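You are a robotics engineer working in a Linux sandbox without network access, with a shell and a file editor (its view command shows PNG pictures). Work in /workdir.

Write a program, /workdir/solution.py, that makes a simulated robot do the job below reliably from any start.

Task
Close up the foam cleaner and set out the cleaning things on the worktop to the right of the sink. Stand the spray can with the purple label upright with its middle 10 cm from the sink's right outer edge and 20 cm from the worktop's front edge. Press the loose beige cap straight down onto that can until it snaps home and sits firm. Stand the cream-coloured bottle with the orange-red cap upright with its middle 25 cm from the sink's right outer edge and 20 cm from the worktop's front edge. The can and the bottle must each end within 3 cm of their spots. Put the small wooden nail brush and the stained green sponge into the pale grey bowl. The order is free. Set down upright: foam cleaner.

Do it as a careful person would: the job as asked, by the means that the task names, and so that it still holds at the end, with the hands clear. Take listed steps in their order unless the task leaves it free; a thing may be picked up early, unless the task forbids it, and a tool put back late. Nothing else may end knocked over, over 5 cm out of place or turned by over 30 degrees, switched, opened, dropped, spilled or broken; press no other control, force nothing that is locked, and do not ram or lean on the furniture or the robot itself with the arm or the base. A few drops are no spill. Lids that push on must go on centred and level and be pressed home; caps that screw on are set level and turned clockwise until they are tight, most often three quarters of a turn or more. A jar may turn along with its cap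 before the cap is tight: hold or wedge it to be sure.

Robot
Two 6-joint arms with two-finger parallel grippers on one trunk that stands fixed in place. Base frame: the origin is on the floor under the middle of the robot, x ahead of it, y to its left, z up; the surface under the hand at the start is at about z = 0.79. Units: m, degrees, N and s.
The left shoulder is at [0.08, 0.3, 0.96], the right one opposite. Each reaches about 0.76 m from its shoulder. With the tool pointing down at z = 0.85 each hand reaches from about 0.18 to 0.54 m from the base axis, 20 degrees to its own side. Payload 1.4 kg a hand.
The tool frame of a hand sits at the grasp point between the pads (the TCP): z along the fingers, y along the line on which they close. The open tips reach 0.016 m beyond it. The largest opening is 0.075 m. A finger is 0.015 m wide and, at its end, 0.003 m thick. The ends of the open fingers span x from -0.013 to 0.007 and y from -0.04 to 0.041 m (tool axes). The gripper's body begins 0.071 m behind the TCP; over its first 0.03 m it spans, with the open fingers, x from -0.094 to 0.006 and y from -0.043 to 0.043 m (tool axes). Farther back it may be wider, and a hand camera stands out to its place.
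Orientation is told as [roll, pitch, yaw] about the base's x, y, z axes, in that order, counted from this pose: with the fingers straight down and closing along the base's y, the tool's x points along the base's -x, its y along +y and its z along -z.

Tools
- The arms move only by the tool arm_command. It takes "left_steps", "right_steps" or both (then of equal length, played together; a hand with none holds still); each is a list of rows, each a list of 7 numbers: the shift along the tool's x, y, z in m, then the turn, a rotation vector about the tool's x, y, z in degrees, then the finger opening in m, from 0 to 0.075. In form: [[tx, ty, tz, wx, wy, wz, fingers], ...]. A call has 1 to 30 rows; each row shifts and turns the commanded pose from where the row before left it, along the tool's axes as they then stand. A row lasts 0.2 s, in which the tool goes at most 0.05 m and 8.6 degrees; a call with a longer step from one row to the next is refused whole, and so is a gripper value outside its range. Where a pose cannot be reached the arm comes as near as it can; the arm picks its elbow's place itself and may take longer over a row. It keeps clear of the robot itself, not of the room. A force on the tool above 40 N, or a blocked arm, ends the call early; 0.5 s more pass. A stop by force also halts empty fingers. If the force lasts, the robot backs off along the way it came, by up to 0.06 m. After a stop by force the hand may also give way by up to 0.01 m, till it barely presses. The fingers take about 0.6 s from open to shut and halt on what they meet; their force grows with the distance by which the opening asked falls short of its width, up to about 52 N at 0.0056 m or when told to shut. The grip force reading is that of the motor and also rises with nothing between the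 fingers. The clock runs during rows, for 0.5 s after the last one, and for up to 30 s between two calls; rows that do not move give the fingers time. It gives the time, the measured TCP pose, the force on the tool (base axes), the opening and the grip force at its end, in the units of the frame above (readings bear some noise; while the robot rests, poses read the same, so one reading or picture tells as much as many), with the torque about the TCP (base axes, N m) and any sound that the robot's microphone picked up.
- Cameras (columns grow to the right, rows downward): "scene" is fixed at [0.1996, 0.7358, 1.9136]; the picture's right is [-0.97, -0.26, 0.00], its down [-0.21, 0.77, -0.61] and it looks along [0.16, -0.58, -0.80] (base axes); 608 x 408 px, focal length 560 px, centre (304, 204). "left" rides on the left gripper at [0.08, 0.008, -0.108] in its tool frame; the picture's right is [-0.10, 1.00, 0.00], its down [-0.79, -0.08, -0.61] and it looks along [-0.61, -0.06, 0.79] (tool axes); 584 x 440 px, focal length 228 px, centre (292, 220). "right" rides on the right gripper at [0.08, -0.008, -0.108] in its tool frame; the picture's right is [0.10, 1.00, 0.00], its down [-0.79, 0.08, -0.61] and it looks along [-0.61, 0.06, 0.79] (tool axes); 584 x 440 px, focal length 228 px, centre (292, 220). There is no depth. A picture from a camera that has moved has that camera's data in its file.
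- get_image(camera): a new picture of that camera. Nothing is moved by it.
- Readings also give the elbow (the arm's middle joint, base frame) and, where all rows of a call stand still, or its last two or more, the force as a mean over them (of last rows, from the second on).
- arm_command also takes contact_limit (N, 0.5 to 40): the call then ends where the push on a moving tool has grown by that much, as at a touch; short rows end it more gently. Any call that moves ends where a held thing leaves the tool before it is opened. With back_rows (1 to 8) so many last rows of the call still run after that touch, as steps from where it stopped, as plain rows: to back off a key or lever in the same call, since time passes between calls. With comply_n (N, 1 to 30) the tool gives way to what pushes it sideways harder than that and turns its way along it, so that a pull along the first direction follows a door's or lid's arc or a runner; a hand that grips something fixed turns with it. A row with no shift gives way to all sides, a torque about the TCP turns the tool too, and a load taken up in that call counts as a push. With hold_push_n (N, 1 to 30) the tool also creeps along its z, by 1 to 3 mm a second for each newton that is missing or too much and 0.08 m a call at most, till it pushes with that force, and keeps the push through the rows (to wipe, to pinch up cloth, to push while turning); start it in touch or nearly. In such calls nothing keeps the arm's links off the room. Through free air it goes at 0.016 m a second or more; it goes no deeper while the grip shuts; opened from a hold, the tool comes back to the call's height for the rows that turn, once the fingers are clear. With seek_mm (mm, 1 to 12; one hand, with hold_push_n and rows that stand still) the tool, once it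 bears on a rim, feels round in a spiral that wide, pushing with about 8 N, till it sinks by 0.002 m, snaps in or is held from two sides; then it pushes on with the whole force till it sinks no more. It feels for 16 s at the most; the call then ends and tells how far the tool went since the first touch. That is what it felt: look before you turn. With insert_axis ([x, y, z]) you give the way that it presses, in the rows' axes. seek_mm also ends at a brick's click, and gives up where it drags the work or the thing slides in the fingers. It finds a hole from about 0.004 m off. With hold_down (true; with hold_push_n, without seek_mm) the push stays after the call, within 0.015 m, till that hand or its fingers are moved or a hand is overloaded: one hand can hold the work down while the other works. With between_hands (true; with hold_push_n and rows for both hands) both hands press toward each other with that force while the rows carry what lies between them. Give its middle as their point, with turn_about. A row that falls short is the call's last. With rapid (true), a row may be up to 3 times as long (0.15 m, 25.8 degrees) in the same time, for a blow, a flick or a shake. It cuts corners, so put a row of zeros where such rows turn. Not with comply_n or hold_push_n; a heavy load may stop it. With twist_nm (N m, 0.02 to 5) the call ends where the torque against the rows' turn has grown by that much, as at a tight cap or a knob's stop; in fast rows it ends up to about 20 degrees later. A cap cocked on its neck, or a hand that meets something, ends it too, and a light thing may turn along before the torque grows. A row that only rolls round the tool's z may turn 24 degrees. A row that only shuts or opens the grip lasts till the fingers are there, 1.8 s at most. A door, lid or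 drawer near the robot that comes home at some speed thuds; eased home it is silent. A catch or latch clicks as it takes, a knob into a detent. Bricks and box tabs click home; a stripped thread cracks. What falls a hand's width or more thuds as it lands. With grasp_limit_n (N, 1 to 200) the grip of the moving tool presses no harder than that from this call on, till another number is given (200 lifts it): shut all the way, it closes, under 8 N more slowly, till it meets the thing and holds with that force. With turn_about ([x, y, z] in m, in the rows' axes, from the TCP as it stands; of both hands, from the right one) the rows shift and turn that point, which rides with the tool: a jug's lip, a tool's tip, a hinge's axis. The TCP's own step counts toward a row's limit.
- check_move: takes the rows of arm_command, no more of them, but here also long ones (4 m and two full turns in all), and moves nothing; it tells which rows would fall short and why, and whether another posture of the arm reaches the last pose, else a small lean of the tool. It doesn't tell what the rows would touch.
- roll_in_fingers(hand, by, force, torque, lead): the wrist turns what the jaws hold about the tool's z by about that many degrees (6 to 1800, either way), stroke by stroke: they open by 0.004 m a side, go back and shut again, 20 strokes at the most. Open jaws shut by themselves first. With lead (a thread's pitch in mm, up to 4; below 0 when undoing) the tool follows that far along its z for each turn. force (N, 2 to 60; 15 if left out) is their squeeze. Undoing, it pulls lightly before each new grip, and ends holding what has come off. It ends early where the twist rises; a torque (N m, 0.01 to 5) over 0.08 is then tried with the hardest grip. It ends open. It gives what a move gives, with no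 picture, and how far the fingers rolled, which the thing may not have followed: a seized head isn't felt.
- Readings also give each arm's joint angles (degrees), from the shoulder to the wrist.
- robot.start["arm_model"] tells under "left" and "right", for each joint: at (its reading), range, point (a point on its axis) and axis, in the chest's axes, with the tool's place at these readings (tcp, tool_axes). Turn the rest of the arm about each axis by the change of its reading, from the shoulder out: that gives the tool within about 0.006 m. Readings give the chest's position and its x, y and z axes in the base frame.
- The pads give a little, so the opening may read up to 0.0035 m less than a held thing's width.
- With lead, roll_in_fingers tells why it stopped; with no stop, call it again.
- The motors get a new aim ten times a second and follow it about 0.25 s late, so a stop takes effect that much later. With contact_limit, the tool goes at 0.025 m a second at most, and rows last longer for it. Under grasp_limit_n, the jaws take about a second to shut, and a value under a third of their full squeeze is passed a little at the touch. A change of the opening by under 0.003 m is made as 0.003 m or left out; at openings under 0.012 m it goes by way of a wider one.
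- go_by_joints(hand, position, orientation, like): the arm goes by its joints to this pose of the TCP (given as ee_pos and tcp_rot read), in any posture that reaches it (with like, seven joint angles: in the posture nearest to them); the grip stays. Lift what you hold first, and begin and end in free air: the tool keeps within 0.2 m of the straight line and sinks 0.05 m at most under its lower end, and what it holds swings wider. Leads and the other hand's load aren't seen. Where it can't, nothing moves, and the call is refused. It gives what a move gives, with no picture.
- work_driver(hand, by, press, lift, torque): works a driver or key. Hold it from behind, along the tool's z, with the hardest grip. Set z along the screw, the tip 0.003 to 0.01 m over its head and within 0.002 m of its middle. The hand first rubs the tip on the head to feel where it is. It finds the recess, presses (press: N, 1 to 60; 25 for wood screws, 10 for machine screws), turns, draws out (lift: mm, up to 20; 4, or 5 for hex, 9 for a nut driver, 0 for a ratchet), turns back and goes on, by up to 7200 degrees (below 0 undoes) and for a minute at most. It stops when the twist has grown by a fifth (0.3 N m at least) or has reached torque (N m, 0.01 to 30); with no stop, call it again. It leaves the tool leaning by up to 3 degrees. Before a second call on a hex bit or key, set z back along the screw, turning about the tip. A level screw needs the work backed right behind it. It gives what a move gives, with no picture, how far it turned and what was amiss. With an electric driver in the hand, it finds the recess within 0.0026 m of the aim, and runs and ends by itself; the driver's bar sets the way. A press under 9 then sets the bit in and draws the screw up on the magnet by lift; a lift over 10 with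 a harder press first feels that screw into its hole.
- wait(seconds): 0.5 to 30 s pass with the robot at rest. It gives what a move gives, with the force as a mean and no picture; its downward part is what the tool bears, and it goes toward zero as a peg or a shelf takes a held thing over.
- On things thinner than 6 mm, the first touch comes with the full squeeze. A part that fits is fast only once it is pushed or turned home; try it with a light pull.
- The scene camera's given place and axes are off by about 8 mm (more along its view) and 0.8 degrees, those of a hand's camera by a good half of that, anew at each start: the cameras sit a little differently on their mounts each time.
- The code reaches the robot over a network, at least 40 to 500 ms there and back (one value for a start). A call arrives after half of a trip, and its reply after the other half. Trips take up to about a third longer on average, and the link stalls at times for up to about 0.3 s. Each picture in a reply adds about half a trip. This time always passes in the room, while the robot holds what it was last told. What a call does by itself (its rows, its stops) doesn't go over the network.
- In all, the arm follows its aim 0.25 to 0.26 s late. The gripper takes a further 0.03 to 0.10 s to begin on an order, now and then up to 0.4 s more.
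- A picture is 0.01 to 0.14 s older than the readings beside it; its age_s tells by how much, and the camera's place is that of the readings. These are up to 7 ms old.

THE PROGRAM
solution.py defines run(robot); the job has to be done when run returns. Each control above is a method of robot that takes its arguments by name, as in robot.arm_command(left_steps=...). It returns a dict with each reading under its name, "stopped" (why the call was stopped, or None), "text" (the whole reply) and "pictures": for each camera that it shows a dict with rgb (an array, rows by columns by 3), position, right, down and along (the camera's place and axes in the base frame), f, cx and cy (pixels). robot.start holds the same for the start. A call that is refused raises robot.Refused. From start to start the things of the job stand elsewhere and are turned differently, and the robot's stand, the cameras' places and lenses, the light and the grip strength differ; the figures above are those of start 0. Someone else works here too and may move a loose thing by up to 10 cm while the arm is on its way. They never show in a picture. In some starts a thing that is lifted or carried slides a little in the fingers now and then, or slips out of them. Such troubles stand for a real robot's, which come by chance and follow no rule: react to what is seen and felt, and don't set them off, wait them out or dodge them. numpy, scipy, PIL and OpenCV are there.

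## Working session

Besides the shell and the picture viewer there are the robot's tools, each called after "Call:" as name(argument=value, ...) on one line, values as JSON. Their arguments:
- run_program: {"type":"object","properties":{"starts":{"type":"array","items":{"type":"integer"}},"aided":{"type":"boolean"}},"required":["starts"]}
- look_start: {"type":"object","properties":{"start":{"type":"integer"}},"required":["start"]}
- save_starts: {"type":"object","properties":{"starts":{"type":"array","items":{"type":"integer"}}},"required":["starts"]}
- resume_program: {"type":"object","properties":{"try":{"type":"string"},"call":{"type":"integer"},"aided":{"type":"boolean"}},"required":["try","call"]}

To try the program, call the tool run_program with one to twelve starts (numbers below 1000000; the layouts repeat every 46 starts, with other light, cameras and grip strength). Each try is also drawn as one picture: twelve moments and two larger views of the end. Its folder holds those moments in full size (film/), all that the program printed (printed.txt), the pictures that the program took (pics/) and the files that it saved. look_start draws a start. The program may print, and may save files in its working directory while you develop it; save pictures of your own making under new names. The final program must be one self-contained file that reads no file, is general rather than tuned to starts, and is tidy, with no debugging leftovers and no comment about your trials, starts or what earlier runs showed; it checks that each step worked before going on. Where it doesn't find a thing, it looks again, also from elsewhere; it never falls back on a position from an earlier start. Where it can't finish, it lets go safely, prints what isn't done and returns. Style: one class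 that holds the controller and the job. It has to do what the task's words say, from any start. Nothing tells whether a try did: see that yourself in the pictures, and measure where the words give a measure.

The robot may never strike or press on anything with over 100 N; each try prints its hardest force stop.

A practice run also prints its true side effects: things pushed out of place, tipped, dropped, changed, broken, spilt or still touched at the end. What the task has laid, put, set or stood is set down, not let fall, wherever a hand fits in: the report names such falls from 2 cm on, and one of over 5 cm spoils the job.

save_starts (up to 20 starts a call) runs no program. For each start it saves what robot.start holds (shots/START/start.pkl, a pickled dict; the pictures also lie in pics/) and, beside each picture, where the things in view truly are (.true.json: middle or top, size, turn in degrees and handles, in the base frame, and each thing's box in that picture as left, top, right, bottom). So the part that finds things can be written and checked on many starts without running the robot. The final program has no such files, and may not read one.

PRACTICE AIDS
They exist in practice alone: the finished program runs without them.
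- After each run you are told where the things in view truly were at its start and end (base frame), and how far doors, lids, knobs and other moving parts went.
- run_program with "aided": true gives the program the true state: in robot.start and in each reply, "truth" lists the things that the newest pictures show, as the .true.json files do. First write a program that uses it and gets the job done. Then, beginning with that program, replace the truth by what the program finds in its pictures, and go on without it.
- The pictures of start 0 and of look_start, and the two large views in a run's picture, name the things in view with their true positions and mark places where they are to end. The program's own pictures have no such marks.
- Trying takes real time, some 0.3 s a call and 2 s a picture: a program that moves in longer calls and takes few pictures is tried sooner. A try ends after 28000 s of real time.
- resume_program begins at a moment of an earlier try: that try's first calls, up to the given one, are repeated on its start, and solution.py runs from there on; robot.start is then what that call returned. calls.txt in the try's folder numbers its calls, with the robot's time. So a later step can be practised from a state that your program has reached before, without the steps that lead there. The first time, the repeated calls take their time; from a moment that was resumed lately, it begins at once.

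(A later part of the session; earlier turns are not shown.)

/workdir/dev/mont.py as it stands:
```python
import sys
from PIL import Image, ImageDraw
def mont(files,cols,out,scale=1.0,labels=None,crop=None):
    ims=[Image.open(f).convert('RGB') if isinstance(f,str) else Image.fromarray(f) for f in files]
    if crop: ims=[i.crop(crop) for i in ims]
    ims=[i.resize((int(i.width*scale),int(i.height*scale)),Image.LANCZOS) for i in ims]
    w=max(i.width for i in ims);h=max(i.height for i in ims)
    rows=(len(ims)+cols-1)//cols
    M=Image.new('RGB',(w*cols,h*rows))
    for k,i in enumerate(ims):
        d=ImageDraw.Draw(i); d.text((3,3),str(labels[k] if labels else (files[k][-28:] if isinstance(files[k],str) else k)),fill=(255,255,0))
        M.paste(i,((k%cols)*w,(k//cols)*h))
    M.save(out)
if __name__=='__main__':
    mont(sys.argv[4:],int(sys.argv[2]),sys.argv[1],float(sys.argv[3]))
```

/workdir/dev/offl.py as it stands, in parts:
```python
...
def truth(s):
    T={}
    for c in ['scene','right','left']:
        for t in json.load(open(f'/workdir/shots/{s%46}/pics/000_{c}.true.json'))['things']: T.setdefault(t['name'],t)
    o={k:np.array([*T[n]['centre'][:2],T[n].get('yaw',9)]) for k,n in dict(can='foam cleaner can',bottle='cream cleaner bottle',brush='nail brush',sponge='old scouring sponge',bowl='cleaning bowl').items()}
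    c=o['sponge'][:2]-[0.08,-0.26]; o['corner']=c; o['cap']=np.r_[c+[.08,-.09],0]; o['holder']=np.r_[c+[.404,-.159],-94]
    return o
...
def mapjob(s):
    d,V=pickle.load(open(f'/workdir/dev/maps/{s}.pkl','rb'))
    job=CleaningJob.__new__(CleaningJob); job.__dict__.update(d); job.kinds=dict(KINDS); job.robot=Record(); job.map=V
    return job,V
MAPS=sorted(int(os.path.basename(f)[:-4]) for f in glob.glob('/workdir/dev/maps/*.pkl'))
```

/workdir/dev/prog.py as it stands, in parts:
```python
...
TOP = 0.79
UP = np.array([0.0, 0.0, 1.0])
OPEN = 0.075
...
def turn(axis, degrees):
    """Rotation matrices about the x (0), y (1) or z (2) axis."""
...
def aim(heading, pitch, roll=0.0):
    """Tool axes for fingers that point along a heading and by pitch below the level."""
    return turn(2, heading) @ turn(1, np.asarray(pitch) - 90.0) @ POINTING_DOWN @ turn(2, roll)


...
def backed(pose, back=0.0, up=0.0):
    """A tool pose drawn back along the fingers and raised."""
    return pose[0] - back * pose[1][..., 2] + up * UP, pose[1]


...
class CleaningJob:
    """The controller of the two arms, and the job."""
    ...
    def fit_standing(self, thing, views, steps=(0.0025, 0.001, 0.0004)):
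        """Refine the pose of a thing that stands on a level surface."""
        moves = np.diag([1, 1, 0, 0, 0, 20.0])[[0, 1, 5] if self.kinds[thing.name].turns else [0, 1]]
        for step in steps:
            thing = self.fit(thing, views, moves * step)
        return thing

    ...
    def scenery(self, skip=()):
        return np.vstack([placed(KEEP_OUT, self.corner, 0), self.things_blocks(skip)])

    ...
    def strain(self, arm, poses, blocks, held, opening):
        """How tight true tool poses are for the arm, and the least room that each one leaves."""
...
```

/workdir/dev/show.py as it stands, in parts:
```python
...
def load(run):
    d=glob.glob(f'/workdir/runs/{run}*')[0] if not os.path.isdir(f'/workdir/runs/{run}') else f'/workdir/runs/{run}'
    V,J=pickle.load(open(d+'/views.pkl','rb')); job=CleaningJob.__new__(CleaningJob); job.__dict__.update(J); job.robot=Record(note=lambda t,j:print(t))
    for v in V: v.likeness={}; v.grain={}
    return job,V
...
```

View /tmp/m.png

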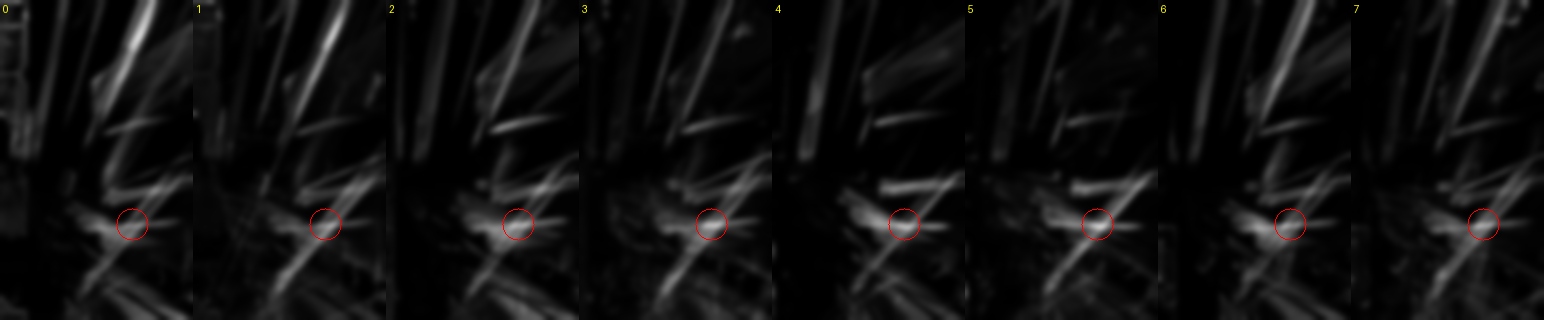

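```bash
cd /workdir; for r in runs/01[02]_*; do [ -f $r/notes.txt ] && { echo -n "${r##*start}: "; awk '/gripped bottle/{f=1} f&&/weigh/{w=$3} f&&/travel/{g=1} g&&/settle/{printf "load %s %s\n",w,$0; exit}' $r/notes.txt; }; done; echo; for r in runs/01[02]_*; do [ -f $r/notes.txt ] && { echo -n "${r##*start}: "; awk '/gripped can/{f=1} f&&/weigh/{w=$3} f&&/travel/{g=1} g&&/settle/{printf "load %s %s\n",w,$0; exit}' $r/notes.txt; }; done;  grep -B1 SLID runs/01[02]_*/notes.txt | grep held | cut -c6-190; grep -A12 "gripped brush" runs/012_start58/notes.txt | cut -c1-170 | head -16
```

```text
0: 1: load 4.95 158|46   settle [ 0.6  0.3  2.   0.2 -0.4 -0.1]
11: load 4.31 138|41   settle [-1.2 -0.8  0.8 -0.3  0.4 -0. ]
14: 39: load 6.24 163|46   settle [ 3.4  0.3 12.7  0.  -2.4  0.2]
6: load 5.14 171|52   settle [-0.   0.2  2.8 -0.2 -0.6 -0.2]
48: load 4.84 153|46   settle [ 0.1 -0.4  3.6 -0.1 -0.5 -0.3]
50: load 4.61 157|46   settle [ 0.6 -0.3  6.3 -0.5 -0.4 -0.1]
51: load 4.50 172|49   settle [ 0.2 -0.6  3.2 -0.2 -0.   0.2]
54: load 4.89 167|49   settle [ 0.7 -1.1  4.  -0.1 -0.6  0. ]
56: load 4.86 165|48   settle [-0.7 -0.5  3.2  0.2 -0.3 -0.4]
57: 58: load 4.94 182|53   settle [ 0.8 -3.1  6.  -0.9 -0.9  0.1]
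59: load 4.63 159|46   settle [-0.9 -0.   5.6 -0.5 -0.4  0.1]
60: load 4.91 177|46   settle [ 1.2 -1.1  3.9 -0.4 -0.6 -0.1]
61: load 4.00 189|54   settle [-1.   1.1 -1.5 -0.6  0.  -0. ]
62: load 4.91 163|46   settle [-0.3  0.1  7.2 -0.9 -0.4  0.2]

0: load 3.30 90|30   settle [ 0.1  1.5  3.3  0.2 -0.4  0.2]
1: load 3.30 92|30   settle [ 1.2 -1.6  8.  -0.7 -0.8  0. ]
11: load 3.30 73|25   settle [ 1.3  1.5  3.4  0.4 -0.  -0. ]
14: load 3.30 99|30   settle [-0.5  0.5  4.7  0.3 -0.4  0.2]
39: load 3.30 90|30   settle [ 1.9  0.4  2.8  0.3 -0.3  0.3]
6: load 3.30 93|30   settle [-0.5  0.4  2.9 -0.  -0.1  0.2]
48: load 3.30 92|30   settle [-1.4  1.5  1.6 -0.1 -0.   0.3]
50: load 3.30 93|30   settle [-0.6  1.2  4.2  0.5 -0.3  0.3]
51: load 4.30 101|33   settle [-1.  -0.1  1.3 -0.1 -0.6 -0.2]
54: load 3.59 100|33   settle [ 0.4  0.7  2.8  0.1 -0.8 -0. ]
56: load 3.60 90|30   settle [ 1.7  1.3  3.8  0.1 -0.2  0.1]
57: load 3.30 92|32   settle [ 1.3  2.   2.5  0.3 -0.1 -0.2]
58: load 3.30 109|37   settle [ 7.1  2.9 23.6  2.6 -3.1 -0.3]
59: load 3.57 93|30   settle [-1.8  1.1  4.9  0.6 -0.6  0.1]
60: load 3.70 107|30   settle [ 0.4  2.8  7.9  1.1 -0.8 -0. ]
61: load 3.30 108|36   settle [-0.2  1.5  4.   0.1 -0.2 -0. ]
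62: load 3.30 101|30   settle [ 0.7 -0.5  1.2  0.4 -0.1 -0.1]
010_start0/notes.txt-37|16 held brush 35.20 [-0.6  0.3 -2.6  0.5  0.8  0. ] 5.04 0.08 slid [ -1.5   0.9 -10.1  -1.8  -3.2  -0. ] 34.12
012_start56/notes.txt-36|16 held brush 35.30 [-0.7  1.2 -1.9  0.8  0.5 -0. ] 7.71 0.10 slid [ -1.5   2.6 -10.8  -1.2  -0.7   0. ] 31.41
012_start58/notes.txt-56|23 held brush 35.30 [ 1.   1.8 -0.1  0.8 -0.5 -0. ] 9.63 0.14 slid [  0.5   1.1 -14.5   0.4  -0.2  -0. ] 34.43
012_start58/notes.txt-108|37 held can 61.00 [-2.5 -2.1 -2.  -0.6  0.7  0. ] 28.00 0.13 slid [ -8.7  -7.5 -19.2  -6.6   7.7   0. ] 45.68
32|14 gripped brush 35.60 22.20
33|14   settle [-1.2 -0.2 -1.5 -0.1  0.6 -0.1]
34|14   locate 173 [-0.3 -0.3  0.3 -0.1 -0.  -0.2]
34|15 held brush 35.60 [-0.2 -1.1  1.  -0.9  0.2  0. ] 29.62 0.41 slid [-0.5 -2.4  1.5 -1.8  0.4  0. ] 29.26
34|15 travel right [ 432.5 -398.7  910. ] room [36.  22.8 36.8]
35|15 STOP stopped in row 11 (right hand): the held thing left the tool; the commanded pose is now the measured one clock: 85.1 left_ee_pos: [0.2024, 0.5168, 1.0276] left
37|15 TROUBLE the arm was stopped
37|15 release brush [ 376.6 -278.6  846.6] 0.45
40|16 search brush [ 360. -261.  790.] 70.56 0.33 0.95 1.18
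40|16 travel right [ 344.4 -268.2  949.8] room [38.8 38.8 58.1]
42|16   locate 442 [ 0.1 -0.2 -0.2 -0.1  0.1 -0.2]
42|17 search brush [ 360.  -259.6  790. ] 68.85 0.46 0.95 1.51
43|18 grip brush right 0.66 30 [ 70.    0.    0.    6.  103.7]
--
52|21 gripped brush 35.60 23.10
53|21   settle [-2.1 -0.4 -1.2 -0.2  0.8 -0.1]
```

```bash
cd /workdir/dev; python3 - <<'EOF'
from offl import *
for s in range(46):
    T=truth(s); c=T['corner']
    print(s,c.round(2),'can',(T['can'][:2]-c).round(3),'bowl',(T['bowl'][:2]-c).round(2),'brush',(T['brush'][:2]-c).round(2),end=' | ' if s%2==0 else '\n')
from PIL import Image
fs=sorted(glob.glob('/workdir/runs/005_start3/pics/*.png')); print([os.path.basename(f) for f in fs])
sel=[f for f in fs if 'scene' in f][-1:]+fs[-4:-1]+['/workdir/shots/9/pics/000_scene.png','/workdir/shots/49/pics/000_scene.png']
ims=[np.array(Image.open(f).convert('RGB')) for f in sel]
mont([i if 'scene' in f else np.ascontiguousarray(i[::-1,::-1]) for i,f in zip(ims,sel)],3,'/tmp/m.png',0.85,labels=[f[-26:] for f in sel])
EOF
```

```text
0 [0.27 0.06] can [ 0.295 -0.086] bowl [ 0.34 -0.4 ] brush [ 0.07 -0.43] | 1 [0.27 0.01] can [ 0.379 -0.043] bowl [ 0.25 -0.57] brush [ 0.08 -0.44]
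2 [0.27 0.01] can [ 0.293 -0.078] bowl [ 0.33 -0.45] brush [ 0.13 -0.37] | 3 [0.27 0.01] can [ 0.504 -0.184] bowl [ 0.33 -0.45] brush [ 0.1  -0.39]
4 [0.27 0.11] can [ 0.347 -0.033] bowl [ 0.25 -0.58] brush [ 0.02 -0.51] | 5 [0.27 0.21] can [ 0.409 -0.068] bowl [ 0.24 -0.57] brush [ 0.08 -0.36]
6 [0.27 0.01] can [ 0.361 -0.029] bowl [ 0.3  -0.45] brush [ 0.05 -0.38] | 7 [0.27 0.11] can [ 0.296 -0.132] bowl [ 0.26 -0.47] brush [ 0.09 -0.45]
8 [0.27 0.01] can [ 0.317 -0.053] bowl [ 0.31 -0.44] brush [ 0.04 -0.44] | 9 [0.27 0.01] can [ 0.516 -0.17 ] bowl [ 0.3  -0.43] brush [ 0.12 -0.41]
10 [0.27 0.06] can [ 0.286 -0.127] bowl [ 0.22 -0.58] brush [ 0.12 -0.39] | 11 [0.27 0.06] can [ 0.298 -0.121] bowl [ 0.17 -0.44] brush [ 0.13 -0.56]
12 [0.22 0.16] can [ 0.297 -0.082] bowl [ 0.22 -0.56] brush [ 0.15 -0.36] | 13 [0.27 0.11] can [ 0.358 -0.046] bowl [ 0.24 -0.51] brush [ 0.04 -0.52]
14 [0.22 0.26] can [ 0.311 -0.09 ] bowl [ 0.27 -0.58] brush [ 0.06 -0.41] | 15 [0.27 0.01] can [ 0.393 -0.027] bowl [ 0.32 -0.45] brush [ 0.15 -0.4 ]
16 [0.27 0.11] can [ 0.273 -0.032] bowl [ 0.29 -0.44] brush [ 0.13 -0.39] | 17 [0.27 0.01] can [ 0.378 -0.052] bowl [ 0.24 -0.51] brush [ 0.08 -0.44]
18 [0.27 0.11] can [ 0.392 -0.031] bowl [ 0.23 -0.46] brush [ 0.06 -0.37] | 19 [0.27 0.01] can [ 0.367 -0.043] bowl [ 0.22 -0.45] brush [ 0.06 -0.37]
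20 [0.27 0.11] can [ 0.375 -0.031] bowl [ 0.33 -0.41] brush [ 0.08 -0.46] | 21 [0.27 0.11] can [ 0.346 -0.047] bowl [ 0.28 -0.43] brush [ 0.06 -0.49]
22 [0.27 0.11] can [ 0.377 -0.032] bowl [ 0.35 -0.43] brush [ 0.11 -0.5 ] | 23 [0.22 0.16] can [ 0.291 -0.108] bowl [ 0.33 -0.42] brush [ 0.14 -0.51]
24 [0.27 0.01] can [ 0.354 -0.047] bowl [ 0.31 -0.45] brush [ 0.15 -0.51] | 25 [0.27 0.21] can [ 0.305 -0.117] bowl [ 0.2  -0.56] brush [ 0.05 -0.42]
26 [0.27 0.01] can [ 0.302 -0.081] bowl [ 0.23 -0.48] brush [ 0.08 -0.49] | 27 [0.27 0.11] can [ 0.373 -0.031] bowl [ 0.26 -0.45] brush [ 0.1  -0.49]
28 [0.27 0.01] can [ 0.358 -0.055] bowl [ 0.2  -0.54] brush [ 0.05 -0.52] | 29 [0.22 0.16] can [ 0.371 -0.054] bowl [ 0.25 -0.6 ] brush [ 0.12 -0.4 ]
30 [0.27 0.01] can [ 0.388 -0.047] bowl [ 0.27 -0.44] brush [ 0.06 -0.4 ] | 31 [0.27 0.11] can [ 0.309 -0.101] bowl [ 0.34 -0.47] brush [ 0.15 -0.46]
32 [0.22 0.01] can [ 0.298 -0.062] bowl [ 0.34 -0.48] brush [ 0.12 -0.48] | 33 [0.27 0.21] can [ 0.299 -0.087] bowl [ 0.22 -0.5 ] brush [ 0.05 -0.42]
34 [0.22 0.01] can [ 0.297 -0.147] bowl [ 0.34 -0.4 ] brush [ 0.13 -0.45] | 35 [0.22 0.16] can [ 0.381 -0.046] bowl [ 0.31 -0.4 ] brush [ 0.09 -0.38]
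36 [0.27 0.01] can [ 0.296 -0.111] bowl [ 0.29 -0.41] brush [ 0.04 -0.5 ] | 37 [0.27 0.06] can [ 0.325 -0.036] bowl [ 0.23 -0.53] brush [ 0.05 -0.48]
38 [0.27 0.01] can [ 0.323 -0.038] bowl [ 0.36 -0.4 ] brush [ 0.11 -0.42] | 39 [ 0.27 -0.04] can [ 0.294 -0.048] bowl [ 0.31 -0.42] brush [ 0.04 -0.4 ]
40 [0.22 0.26] can [ 0.376 -0.034] bowl [ 0.32 -0.43] brush [ 0.05 -0.36] | 41 [0.27 0.21] can [ 0.324 -0.05 ] bowl [ 0.24 -0.55] brush [ 0.09 -0.37]
42 [0.27 0.01] can [ 0.283 -0.132] bowl [ 0.27 -0.4 ] brush [ 0.08 -0.54] | 43 [0.27 0.11] can [ 0.367 -0.045] bowl [ 0.26 -0.52] brush [ 0.11 -0.38]
44 [0.27 0.01] can [ 0.314 -0.034] bowl [ 0.23 -0.42] brush [ 0.08 -0.38] | 45 [0.27 0.06] can [ 0.299 -0.12 ] bowl [ 0.26 -0.4 ] brush [ 0.1  -0.56]
['000_left.png', '000_right.png', '000_scene.png', '002_left.png', '003_right.png', '005_left.png', '006_right.png', '007_scene.png', '009_left.png', '010_right.png', '013_left.png', '014_right.png', '016_left.png', '017_right.png']
```

View /tmp/m.png

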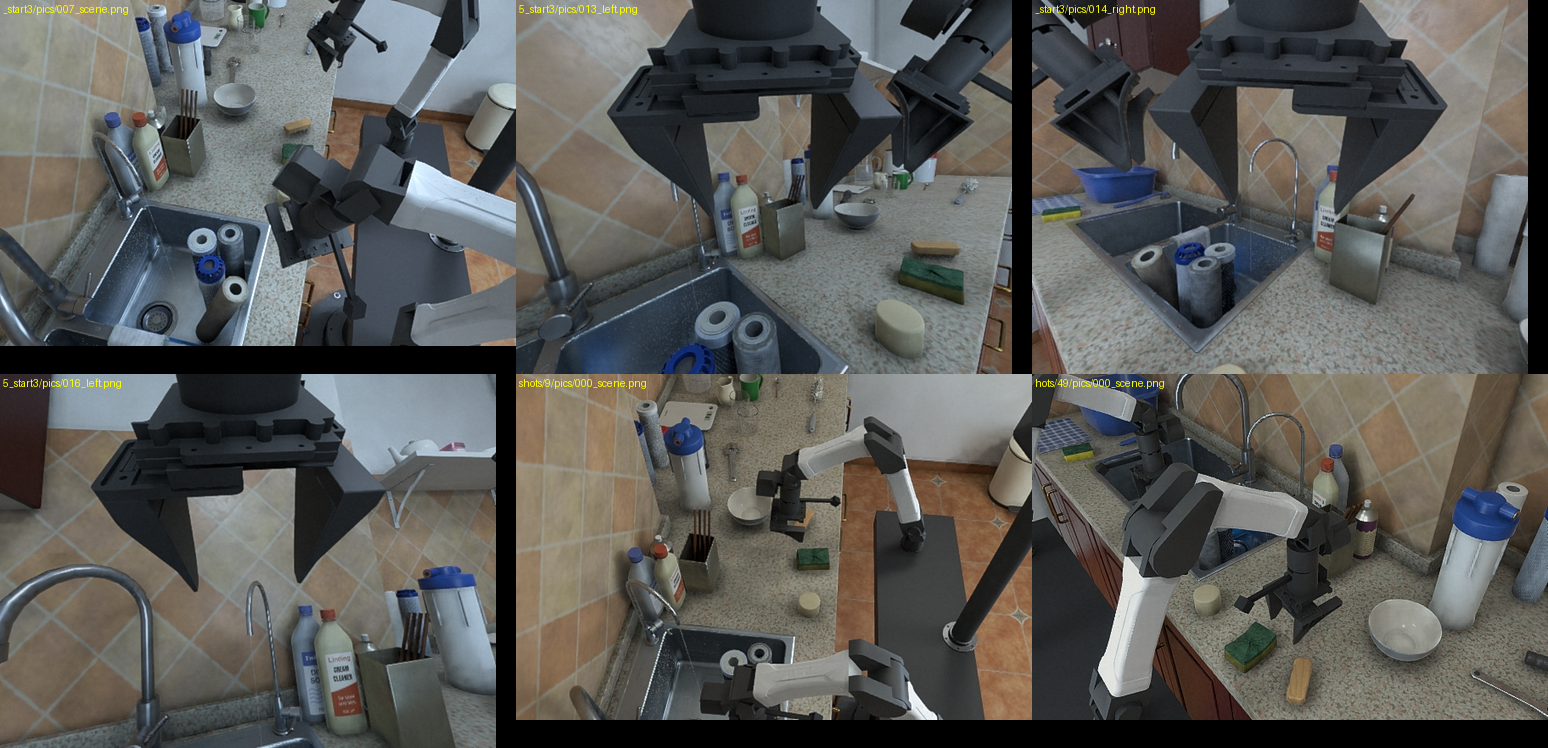

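```bash
cd /workdir/dev; cat fake.py; cat > t_way.py <<'EOF'
from offl import *
st=pickle.load(open('/workdir/shots/0/start.pkl','rb'))
for s in (3,9):
    job=CleaningJob(Record(start=st)); T=truth(s); job.corner=np.r_[T['corner'],TOP]
    for n in ('can','bottle','bowl','cap','holder'): job.things[n]=Record(name=n,place=np.r_[T[n][:2],TOP],axes=turn(2,T[n][2]))
    arm=job.arms['right']; thing=job.things['can']; home=job.things['holder'].place
    heading,pitch,shift,height=np.array(list(itertools.product(np.arange(0,70,5),(0,7,15,22,30),(0,-.008,-.014),(.09,.105)))).T
    places=thing.place+height[:,None]*UP+shift[:,None]*turn(2,heading)[...,0]; axes=aim(heading,pitch)
    way=backed((places,np.array([axes]*3)),np.array([0,.04,.08])[:,None,None])
    print('layout',s,'rows du, cols dv',np.arange(-.12,.13,.02))
    for du in np.arange(0,-.13,-.02):
        o=''
        for dv in np.arange(-.12,.13,.02):
            job.things['holder'].place=home+[du,dv,0]
            room=job.strain(arm,way,job.scenery(['can']),None,OPEN)[1].min(axis=0); k=room.argmax()
            o+=' %3.0f(%2.0f,%2.0f)'%(room[k]*1000,heading[k],pitch[k])
        print('%.2f'%du,o)
EOF
python3 t_way.py
```

```text
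# kinematic stand-in: planning only, on the true layouts
from offl import *
class Fake(CleaningJob):
    def __init__(s,lay,verbose=False):
        s.lines=[]; s.verbose=verbose
        st=pickle.load(open(f'/workdir/shots/{lay}/start.pkl','rb'))
        super().__init__(Record(start=st,note=s.log,Refused=KeyError)); s.T=truth(lay); s.minroom=1; s.rows=0
    def log(s,t,j):
        s.lines.append(t)
        if s.verbose and not t.startswith('  '): print(t)
    def joints(s,arm): return getattr(arm,'aims',None) if hasattr(arm,'aims') else super().joints(arm)
    def width(s,arm): return s.kinds[arm.held.name].grip.width if arm.held else arm.opening
    def send(s,arm,rows,**k):
        s.rows+=len(rows)
        if arm.load<-12: s.snapped=True
    def look(s,n): return Record(place=np.zeros(3))
    def recheck(s,n,v): return True
    def see_held(s,arm): return None
    def glance(s): pass
    def seen_in_bowl(s,n,v): return True
    def find(s,n,v=()): pass
    def survey(s):
        s.corner=np.r_[s.T['corner'],TOP]
        for h,place,*a in SURVEY[-2:]: s.glide(s.arms[h],(np.array(place),aim(*a)))
        s.things={n:Record(name=n,place=np.r_[s.T[n][:2],TOP],axes=turn(2,s.T[n][2])) for n in s.T if n!='corner'}
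if __name__=='__main__':
    import re
    for lay in (map(int,sys.argv[1:]) if sys.argv[1:] else range(46)):
        j=Fake(lay,len(sys.argv)==2); t=time.time()
        try: j.work()
        except Trouble as e: print('FAIL',e)
        G=[re.sub(r'\s+',' ',re.sub(r'(\w\w)\w+ ([lr])\w+ (\S+) \d+',r'\1 \2 \3',l[5:])).replace('. ',' ').replace('.]',']') for l in j.lines if l.startswith('grip ')]
        rooms=[min(map(float,l.split('room')[1].strip(' []').split())) for l in j.lines if l.startswith('travel')]
        print(lay,'|'.join(G),'room %.0f rows %d t%.0f'%(min(rooms),j.rows,time.time()-t),flush=True)
layout 3 rows du, cols dv [-0.12 -0.1  -0.08 -0.06 -0.04 -0.02  0.    0.02  0.04  0.06  0.08  0.1   0.12]
0.00  -11(10,30) -12(10,30) -12( 5,30) -12( 5,30) -15( 0,30) -23( 0,22) -18(60, 0) -11(55, 7)  -6(55, 7)   6(50, 7)  15(45, 7)  24(35, 7)  29(30, 7)
-0.02   -5( 5,30) -12( 0,30) -19( 0,22) -23( 0,30) -22(55, 0) -17(55, 0) -13(55, 7)  -4(50, 7)   4(50, 7)   8(45, 7)  16(40,15)  26(35, 7)  32(25,15)
-0.04   -1( 5,30)  -3( 0,30) -18( 0,22) -15(60, 0) -15(60, 0)  -6(55, 7)  -4(50, 7)   2(50, 7)   7(45, 7)  16(40, 7)  25(35, 7)  29(30, 7)  33(20,15)
-0.06    2( 5,30)  -1( 0,30) -15(60, 0) -15(60, 0)  -6(55, 7)  -3(50, 7)   6(50, 7)  13(45, 7)  16(40, 7)  24(40, 7)  26(35, 7)  32(25,15)  33(20,15)
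-0.08    5( 0,22)   2( 0,30) -15(60, 0) -15(60, 0)  -6(55, 7)   6(50, 7)  10(45, 7)  15(45, 7)  24(40, 7)  26(35, 7)  29(30, 7)  32(25,15)  33(20,15)
-0.10    8( 0,22)   2( 0,22) -15(60, 0) -13(30,30)  -6(55, 7)   6(50, 7)  15(45, 7)  23(40, 7)  25(35,15)  29(30,15)  32(25,15)  33(20,15)  33(20,15)
-0.12    8( 0,15)   3( 0,15) -13(35,30)  -9(30,30)  -6(55, 7)   6(50, 7)  15(45, 7)  24(40, 7)  26(35, 7)  29(25, 7)  33(20,15)  33(20,15)  33(20,15)
layout 9 rows du, cols dv [-0.12 -0.1  -0.08 -0.06 -0.04 -0.02  0.    0.02  0.04  0.06  0.08  0.1   0.12]
0.00   -7( 0,22) -12( 5,30) -14(10,30) -14(10,30) -14( 5,30) -22( 0,22) -22( 0,22) -15(50, 0) -11(45,15)  -3(45, 7)   6(45, 7)  12(35,15)  20(25,15)
-0.02   -6( 5,22)  -8( 5,22) -11( 0,22) -19( 0,30) -22( 0,30) -18(55, 0) -13(50, 7)  -9(50, 7)  -5(45, 7)   6(45, 7)  12(35, 7)  17(30, 7)  20(25, 7)
-0.04   -1(10,22)  -5( 5,22)  -7( 0,22) -19(55, 0) -15(55, 0) -15(50, 7)  -8(50, 7)   0(45, 7)   6(45, 7)   9(40, 7)  14(35, 7)  17(25,15)  20(25, 7)
-0.06   -0(10,22)  -3( 5,22)  -7( 0,22) -15(55, 0) -15(55, 0)  -6(50, 7)  -2(45, 7)   4(45, 7)   8(40, 7)  14(35, 7)  17(30, 7)  20(25, 7)  20(25, 7)
-0.08   -2(10,22)  -4( 5,22)  -7( 0,22) -15(55, 0) -15(55, 0)  -6(50, 7)   5(45, 7)  12(40, 7)  12(35,15)  17(30,15)  19(25,15)  20(25, 7)  20(25, 7)
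-0.10    2( 5, 7)  -4( 0, 7)  -7( 0,22) -15(55, 0) -15(55, 0)  -6(50, 7)   6(45, 7)  12(40, 7)  14(35, 7)  18(25, 7)  20(25, 7)  20(25, 7)  20(25, 7)
-0.12    2( 5, 7)  -2( 5,15)  -7( 0,15) -15(55, 0) -15(55, 0)  -6(50, 7)   6(45, 7)  12(40, 7)  16(30, 7)  20(25, 7)  20(25, 7)  20(25, 7)  20(25, 7)
```

```bash
cd /workdir; for r in runs/01[02]_*; do [ -f $r/notes.txt ] && { echo -n "${r##*start}: snap at "; grep " press " $r/notes.txt | grep -m1 True | awk '{printf "%s ",$3}'; grep -c GONE $r/notes.txt | tr '\n' ' '; grep "stood" $r/notes.txt | awk '{printf "%s %s ",$3,$4}'; grep " recheck " $r/notes.txt | tr -d '[]' | awk '{d=sqrt($4*$4+$5*$5); if(d>9||$NF<0.9) printf "| %s %s d%.0f s%.2f ",$1,$3,d,$NF}'; echo; }; done; cd dev; cat > t_gl.py <<'EOF'
from offl import *
rng=np.random.default_rng(0); R={}
for s in MAPS:
    job,V=mapjob(s); v=[x for x in V if x.name=='scene']
    if not v: continue
    for n,t in job.things.items():
        f=job.fit_standing(t,v,(0.001,))
        if f.seen>.6: R.setdefault(n,[[],[]])[0].append(f.sureness)
        for k in range(6):
            a=rng.uniform(0,6.28); d=rng.uniform(.025,.1)*np.array([np.cos(a),np.sin(a),0])
            f=job.fit_standing(Record(name=n,place=t.place+d,axes=t.axes),v,(0.001,))
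            if f.seen>.6: R.setdefault(n,[[],[]])[1].append(f.sureness)
for n,(a,b) in R.items(): print(n,'there',np.sort(a)[:5].round(2),len(a),'away',np.percentile(b,[50,75,90,97,100]).round(2))
EOF
python3 t_gl.py
```

```text
0: snap at 0 can 0.47 | 27|13 brush d0 s0.67 | 31|14 brush d0 s0.55 | 37|16 bowl d2 s0.67 | 54|20 sponge d1 s0.83 | 56|21 sponge d1 s0.81 | 62|23 bowl d0 s0.10 | 78|26 can d2 s0.50 | 80|27 can d1 s0.57 | 83|28 can d1 s0.42 | 96|31 can d1 s0.53 | 99|33 cap d0 s0.85 | 102|34 cap d1 s0.82 | 105|35 cap d0 s0.68 
1: snap at 3 0 can 0.93 bottle 3.36 | 25|12 brush d0 s0.79 | 27|13 brush d0 s0.56 | 29|14 brush d1 s0.81 | 35|16 bowl d1 s0.79 | 50|19 sponge d0 s0.88 | 52|20 sponge d1 s0.85 | 55|21 sponge d0 s0.70 | 61|23 bowl d3 s0.17 | 78|26 can d0 s0.49 | 81|27 can d1 s0.49 | 84|28 can d0 s0.45 | 98|31 can d2 s0.54 | 102|33 cap d1 s0.88 | 104|34 cap d0 s0.82 | 106|35 cap d0 s0.80 | 112|37 can d1 s0.00 | 118|38 can d1 s0.00 | 126|39 cap d3 s0.84 | 135|40 can d2 s0.00 | 138|42 bottle d5 s0.65 | 140|43 bottle d2 s0.45 | 144|44 bottle d1 s0.18 | 163|47 bottle d10 s0.77 
11: snap at 11 0 can 2.28 bottle 2.43 | 35|16 sponge d1 s0.73 | 43|18 bowl d1 s0.40 | 60|21 can d1 s0.34 | 62|22 can d0 s0.50 | 66|23 can d0 s0.39 | 79|26 can d1 s0.15 | 82|28 cap d1 s0.87 | 85|29 cap d0 s0.67 | 88|30 cap d1 s0.73 | 94|32 can d2 s0.00 | 98|33 can d0 s0.00 | 108|34 cap d4 s0.78 | 121|35 can d2 s0.00 | 125|37 bottle d3 s0.73 | 128|38 bottle d2 s0.46 | 130|39 bottle d3 s0.18 | 143|42 bottle d5 s0.54 
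14: snap at 0 can 1.21 | 25|12 brush d0 s0.89 | 27|13 brush d0 s0.76 | 32|14 brush d0 s0.60 | 38|16 bowl d1 s0.78 | 53|19 sponge d0 s0.86 | 55|20 sponge d0 s0.80 | 61|21 sponge d1 s0.68 | 68|23 bowl d1 s0.00 | 85|26 can d3 s0.38 | 88|27 can d1 s0.48 | 90|28 can d0 s0.45 | 105|31 can d0 s0.47 | 116|34 cap d0 s0.82 | 123|35 cap d0 s0.89 | 152|41 cap d1 s0.89 | 167|45 bottle d0 s0.00 | 173|48 bottle d0 s0.00 | 179|51 bottle d0 s0.00 | 185|54 bottle d0 s0.00 | 192|58 bottle d0 s0.00 | 198|61 bottle d0 s0.00 | 204|64 bottle d0 s0.00 | 210|67 bottle d0 s0.00 
39: snap at 3 0 can 3.11 bottle 7.53 | 27|13 brush d0 s0.83 | 29|14 brush d0 s0.84 | 35|16 bowl d2 s0.65 | 49|19 sponge d0 s0.85 | 51|20 sponge d1 s0.73 | 54|21 sponge d1 s0.64 | 60|23 bowl d2 s0.24 | 78|26 can d0 s0.43 | 80|27 can d0 s0.53 | 83|28 can d1 s0.41 | 96|31 can d1 s0.47 | 99|33 cap d0 s0.88 | 107|35 cap d4 s0.77 | 114|37 can d1 s0.00 | 117|38 can d1 s0.00 | 126|39 cap d3 s0.88 | 136|40 can d1 s0.00 | 139|42 bottle d1 s0.88 | 141|43 bottle d1 s0.80 | 144|44 bottle d0 s0.54 | 170|47 bottle d10 s0.93 
6: snap at 11 0 can 3.01 bottle 3.20 | 27|13 brush d0 s0.79 | 29|14 brush d0 s0.57 | 37|16 bowl d2 s0.69 | 55|20 sponge d1 s0.84 | 58|21 sponge d1 s0.82 | 64|23 bowl d2 s0.02 | 80|26 can d6 s0.56 | 82|27 can d2 s0.48 | 85|28 can d2 s0.42 | 98|31 can d3 s0.57 | 103|34 cap d0 s0.89 | 105|35 cap d2 s0.77 | 118|40 cap d0 s0.89 | 120|41 cap d2 s0.82 | 126|43 can d1 s0.00 | 129|44 can d0 s0.00 | 136|45 cap d4 s0.86 | 150|46 can d0 s0.00 | 153|48 bottle d0 s0.72 | 156|49 bottle d2 s0.45 | 158|50 bottle d1 s0.38 | 177|53 bottle d1 s0.80 
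48: snap at 3 0 can 1.40 bottle 4.15 
50: snap at 11 0 can 1.41 bottle 5.51 
51: snap at 11 0 can 1.64 bottle 7.76 
54: snap at 11 0 can 2.24 bottle 8.01 | 26|12 brush d19 s0.50 
56: snap at 3 0 can 2.88 
57: snap at 3 1 can 2.21 
58: snap at 3 0 can 15.85 bottle 6.38 | 188|54 bottle d9 s1.47 
59: snap at 11 0 can 1.09 bottle 5.23 
60: snap at 11 0 can 3.08 bottle 2.52 
61: snap at 3 4 can 4.48 bottle 6.57 
62: snap at 11 0 can 1.29 bottle 8.39 | 170|47 bottle d9 s1.34 
can there [0.58 0.78 0.9  0.93 0.95] 16 away [0.43 0.51 0.61 0.69 0.77]
bottle there [1.22 1.24 1.25 1.26 1.27] 17 away [0.62 0.7  0.81 0.93 1.03]
holder there [1.13 1.17 1.19 1.21 1.25] 16 away [0.63 0.7  0.78 0.85 0.99]
bowl there [1.24 1.29 1.32 1.33 1.33] 17 away [0.47 0.61 0.72 0.81 0.98]
brush there [0.75 1.04 1.17 1.17 1.18] 17 away [0.3  0.45 0.69 0.9  0.96]
sponge there [1.1  1.31 1.32 1.34 1.39] 16 away [0.47 0.73 0.93 1.08 1.13]
cap there [1.39 1.42 1.44 1.46 1.47] 9 away [0.48 0.58 0.62 0.73 0.87]
```

```bash
cd /workdir; sed -n 1,32p runs/012_start54/notes.txt | grep -v "settle\|locate" | cut -c1-140; cd dev; python3 show.py 012_start54 3 0.8 11 12 13
```

```text
21|10 corner [270.   9. 790.] [101, 574, 630, 1085, 578, 910, 1016, 674, 877, 1086, 751, 183, 223]
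21|10 search can [586. -43. 790.] 58.54 0.48 0.91 1.56
21|10 search bottle [735. -61. 790.] -98.70 0.43 0.96 1.51
21|10 search holder [ 671.2 -147.7  790. ] -93.78 0.44 0.51 1.30
21|10 search bowl [ 575. -431.  790.] 125.06 0.39 0.91 1.57
21|10 search brush [ 311. -431.  790.] 94.53 0.50 0.97 1.62
21|10 search sponge [ 352. -249.  790.] -170.48 0.56 0.99 1.72
21|10 search cap [351. -80. 790.] 114.87 0.35 0.92 1.63
22|11 grip brush right 0.69 16 [70.   0.   0.   6.  32.3]
22|11 travel left [ 210.  520. 1030.] room [123.1  43.8  45.5]
23|11 travel right [ 308.8 -403.7  891.2] room [125.3  55.5  55.5]
26|12 recheck brush [-18.7   2.9   0. ] 0.21 0.00 0.50
28|13 search brush [ 354. -460.  790.] 98.94 0.42 0.98 1.42
28|13 travel right [ 276.9 -474.4  924.8] room [62.2 62.2 81. ]
30|14 search brush [ 353. -459.  790.] 99.00 0.48 0.98 1.56
30|14 grip brush right 0.69 16 [70.   0.   0.   6.  32.9]
30|14 travel right [ 348.7 -432.   891.2] room [81. 53. 53.]
32|15 recheck brush [ 0. -1.  0.] 0.44 0.98 1.46
34|16 recheck brush [0. 0. 0.] 0.45 0.87 1.44
36|17 recheck brush [-0.4  0.   0. ] 0.45 0.73 1.40
38|17 gripped brush 35.50 22.30
40|18 held brush 35.50 [ 0.  -0.2  1.2  0.7  0.1 -0. ] 31.30 0.43 slid [ 0.1 -0.4  1.3  0.5  0.1 -0. ] 30.00
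```

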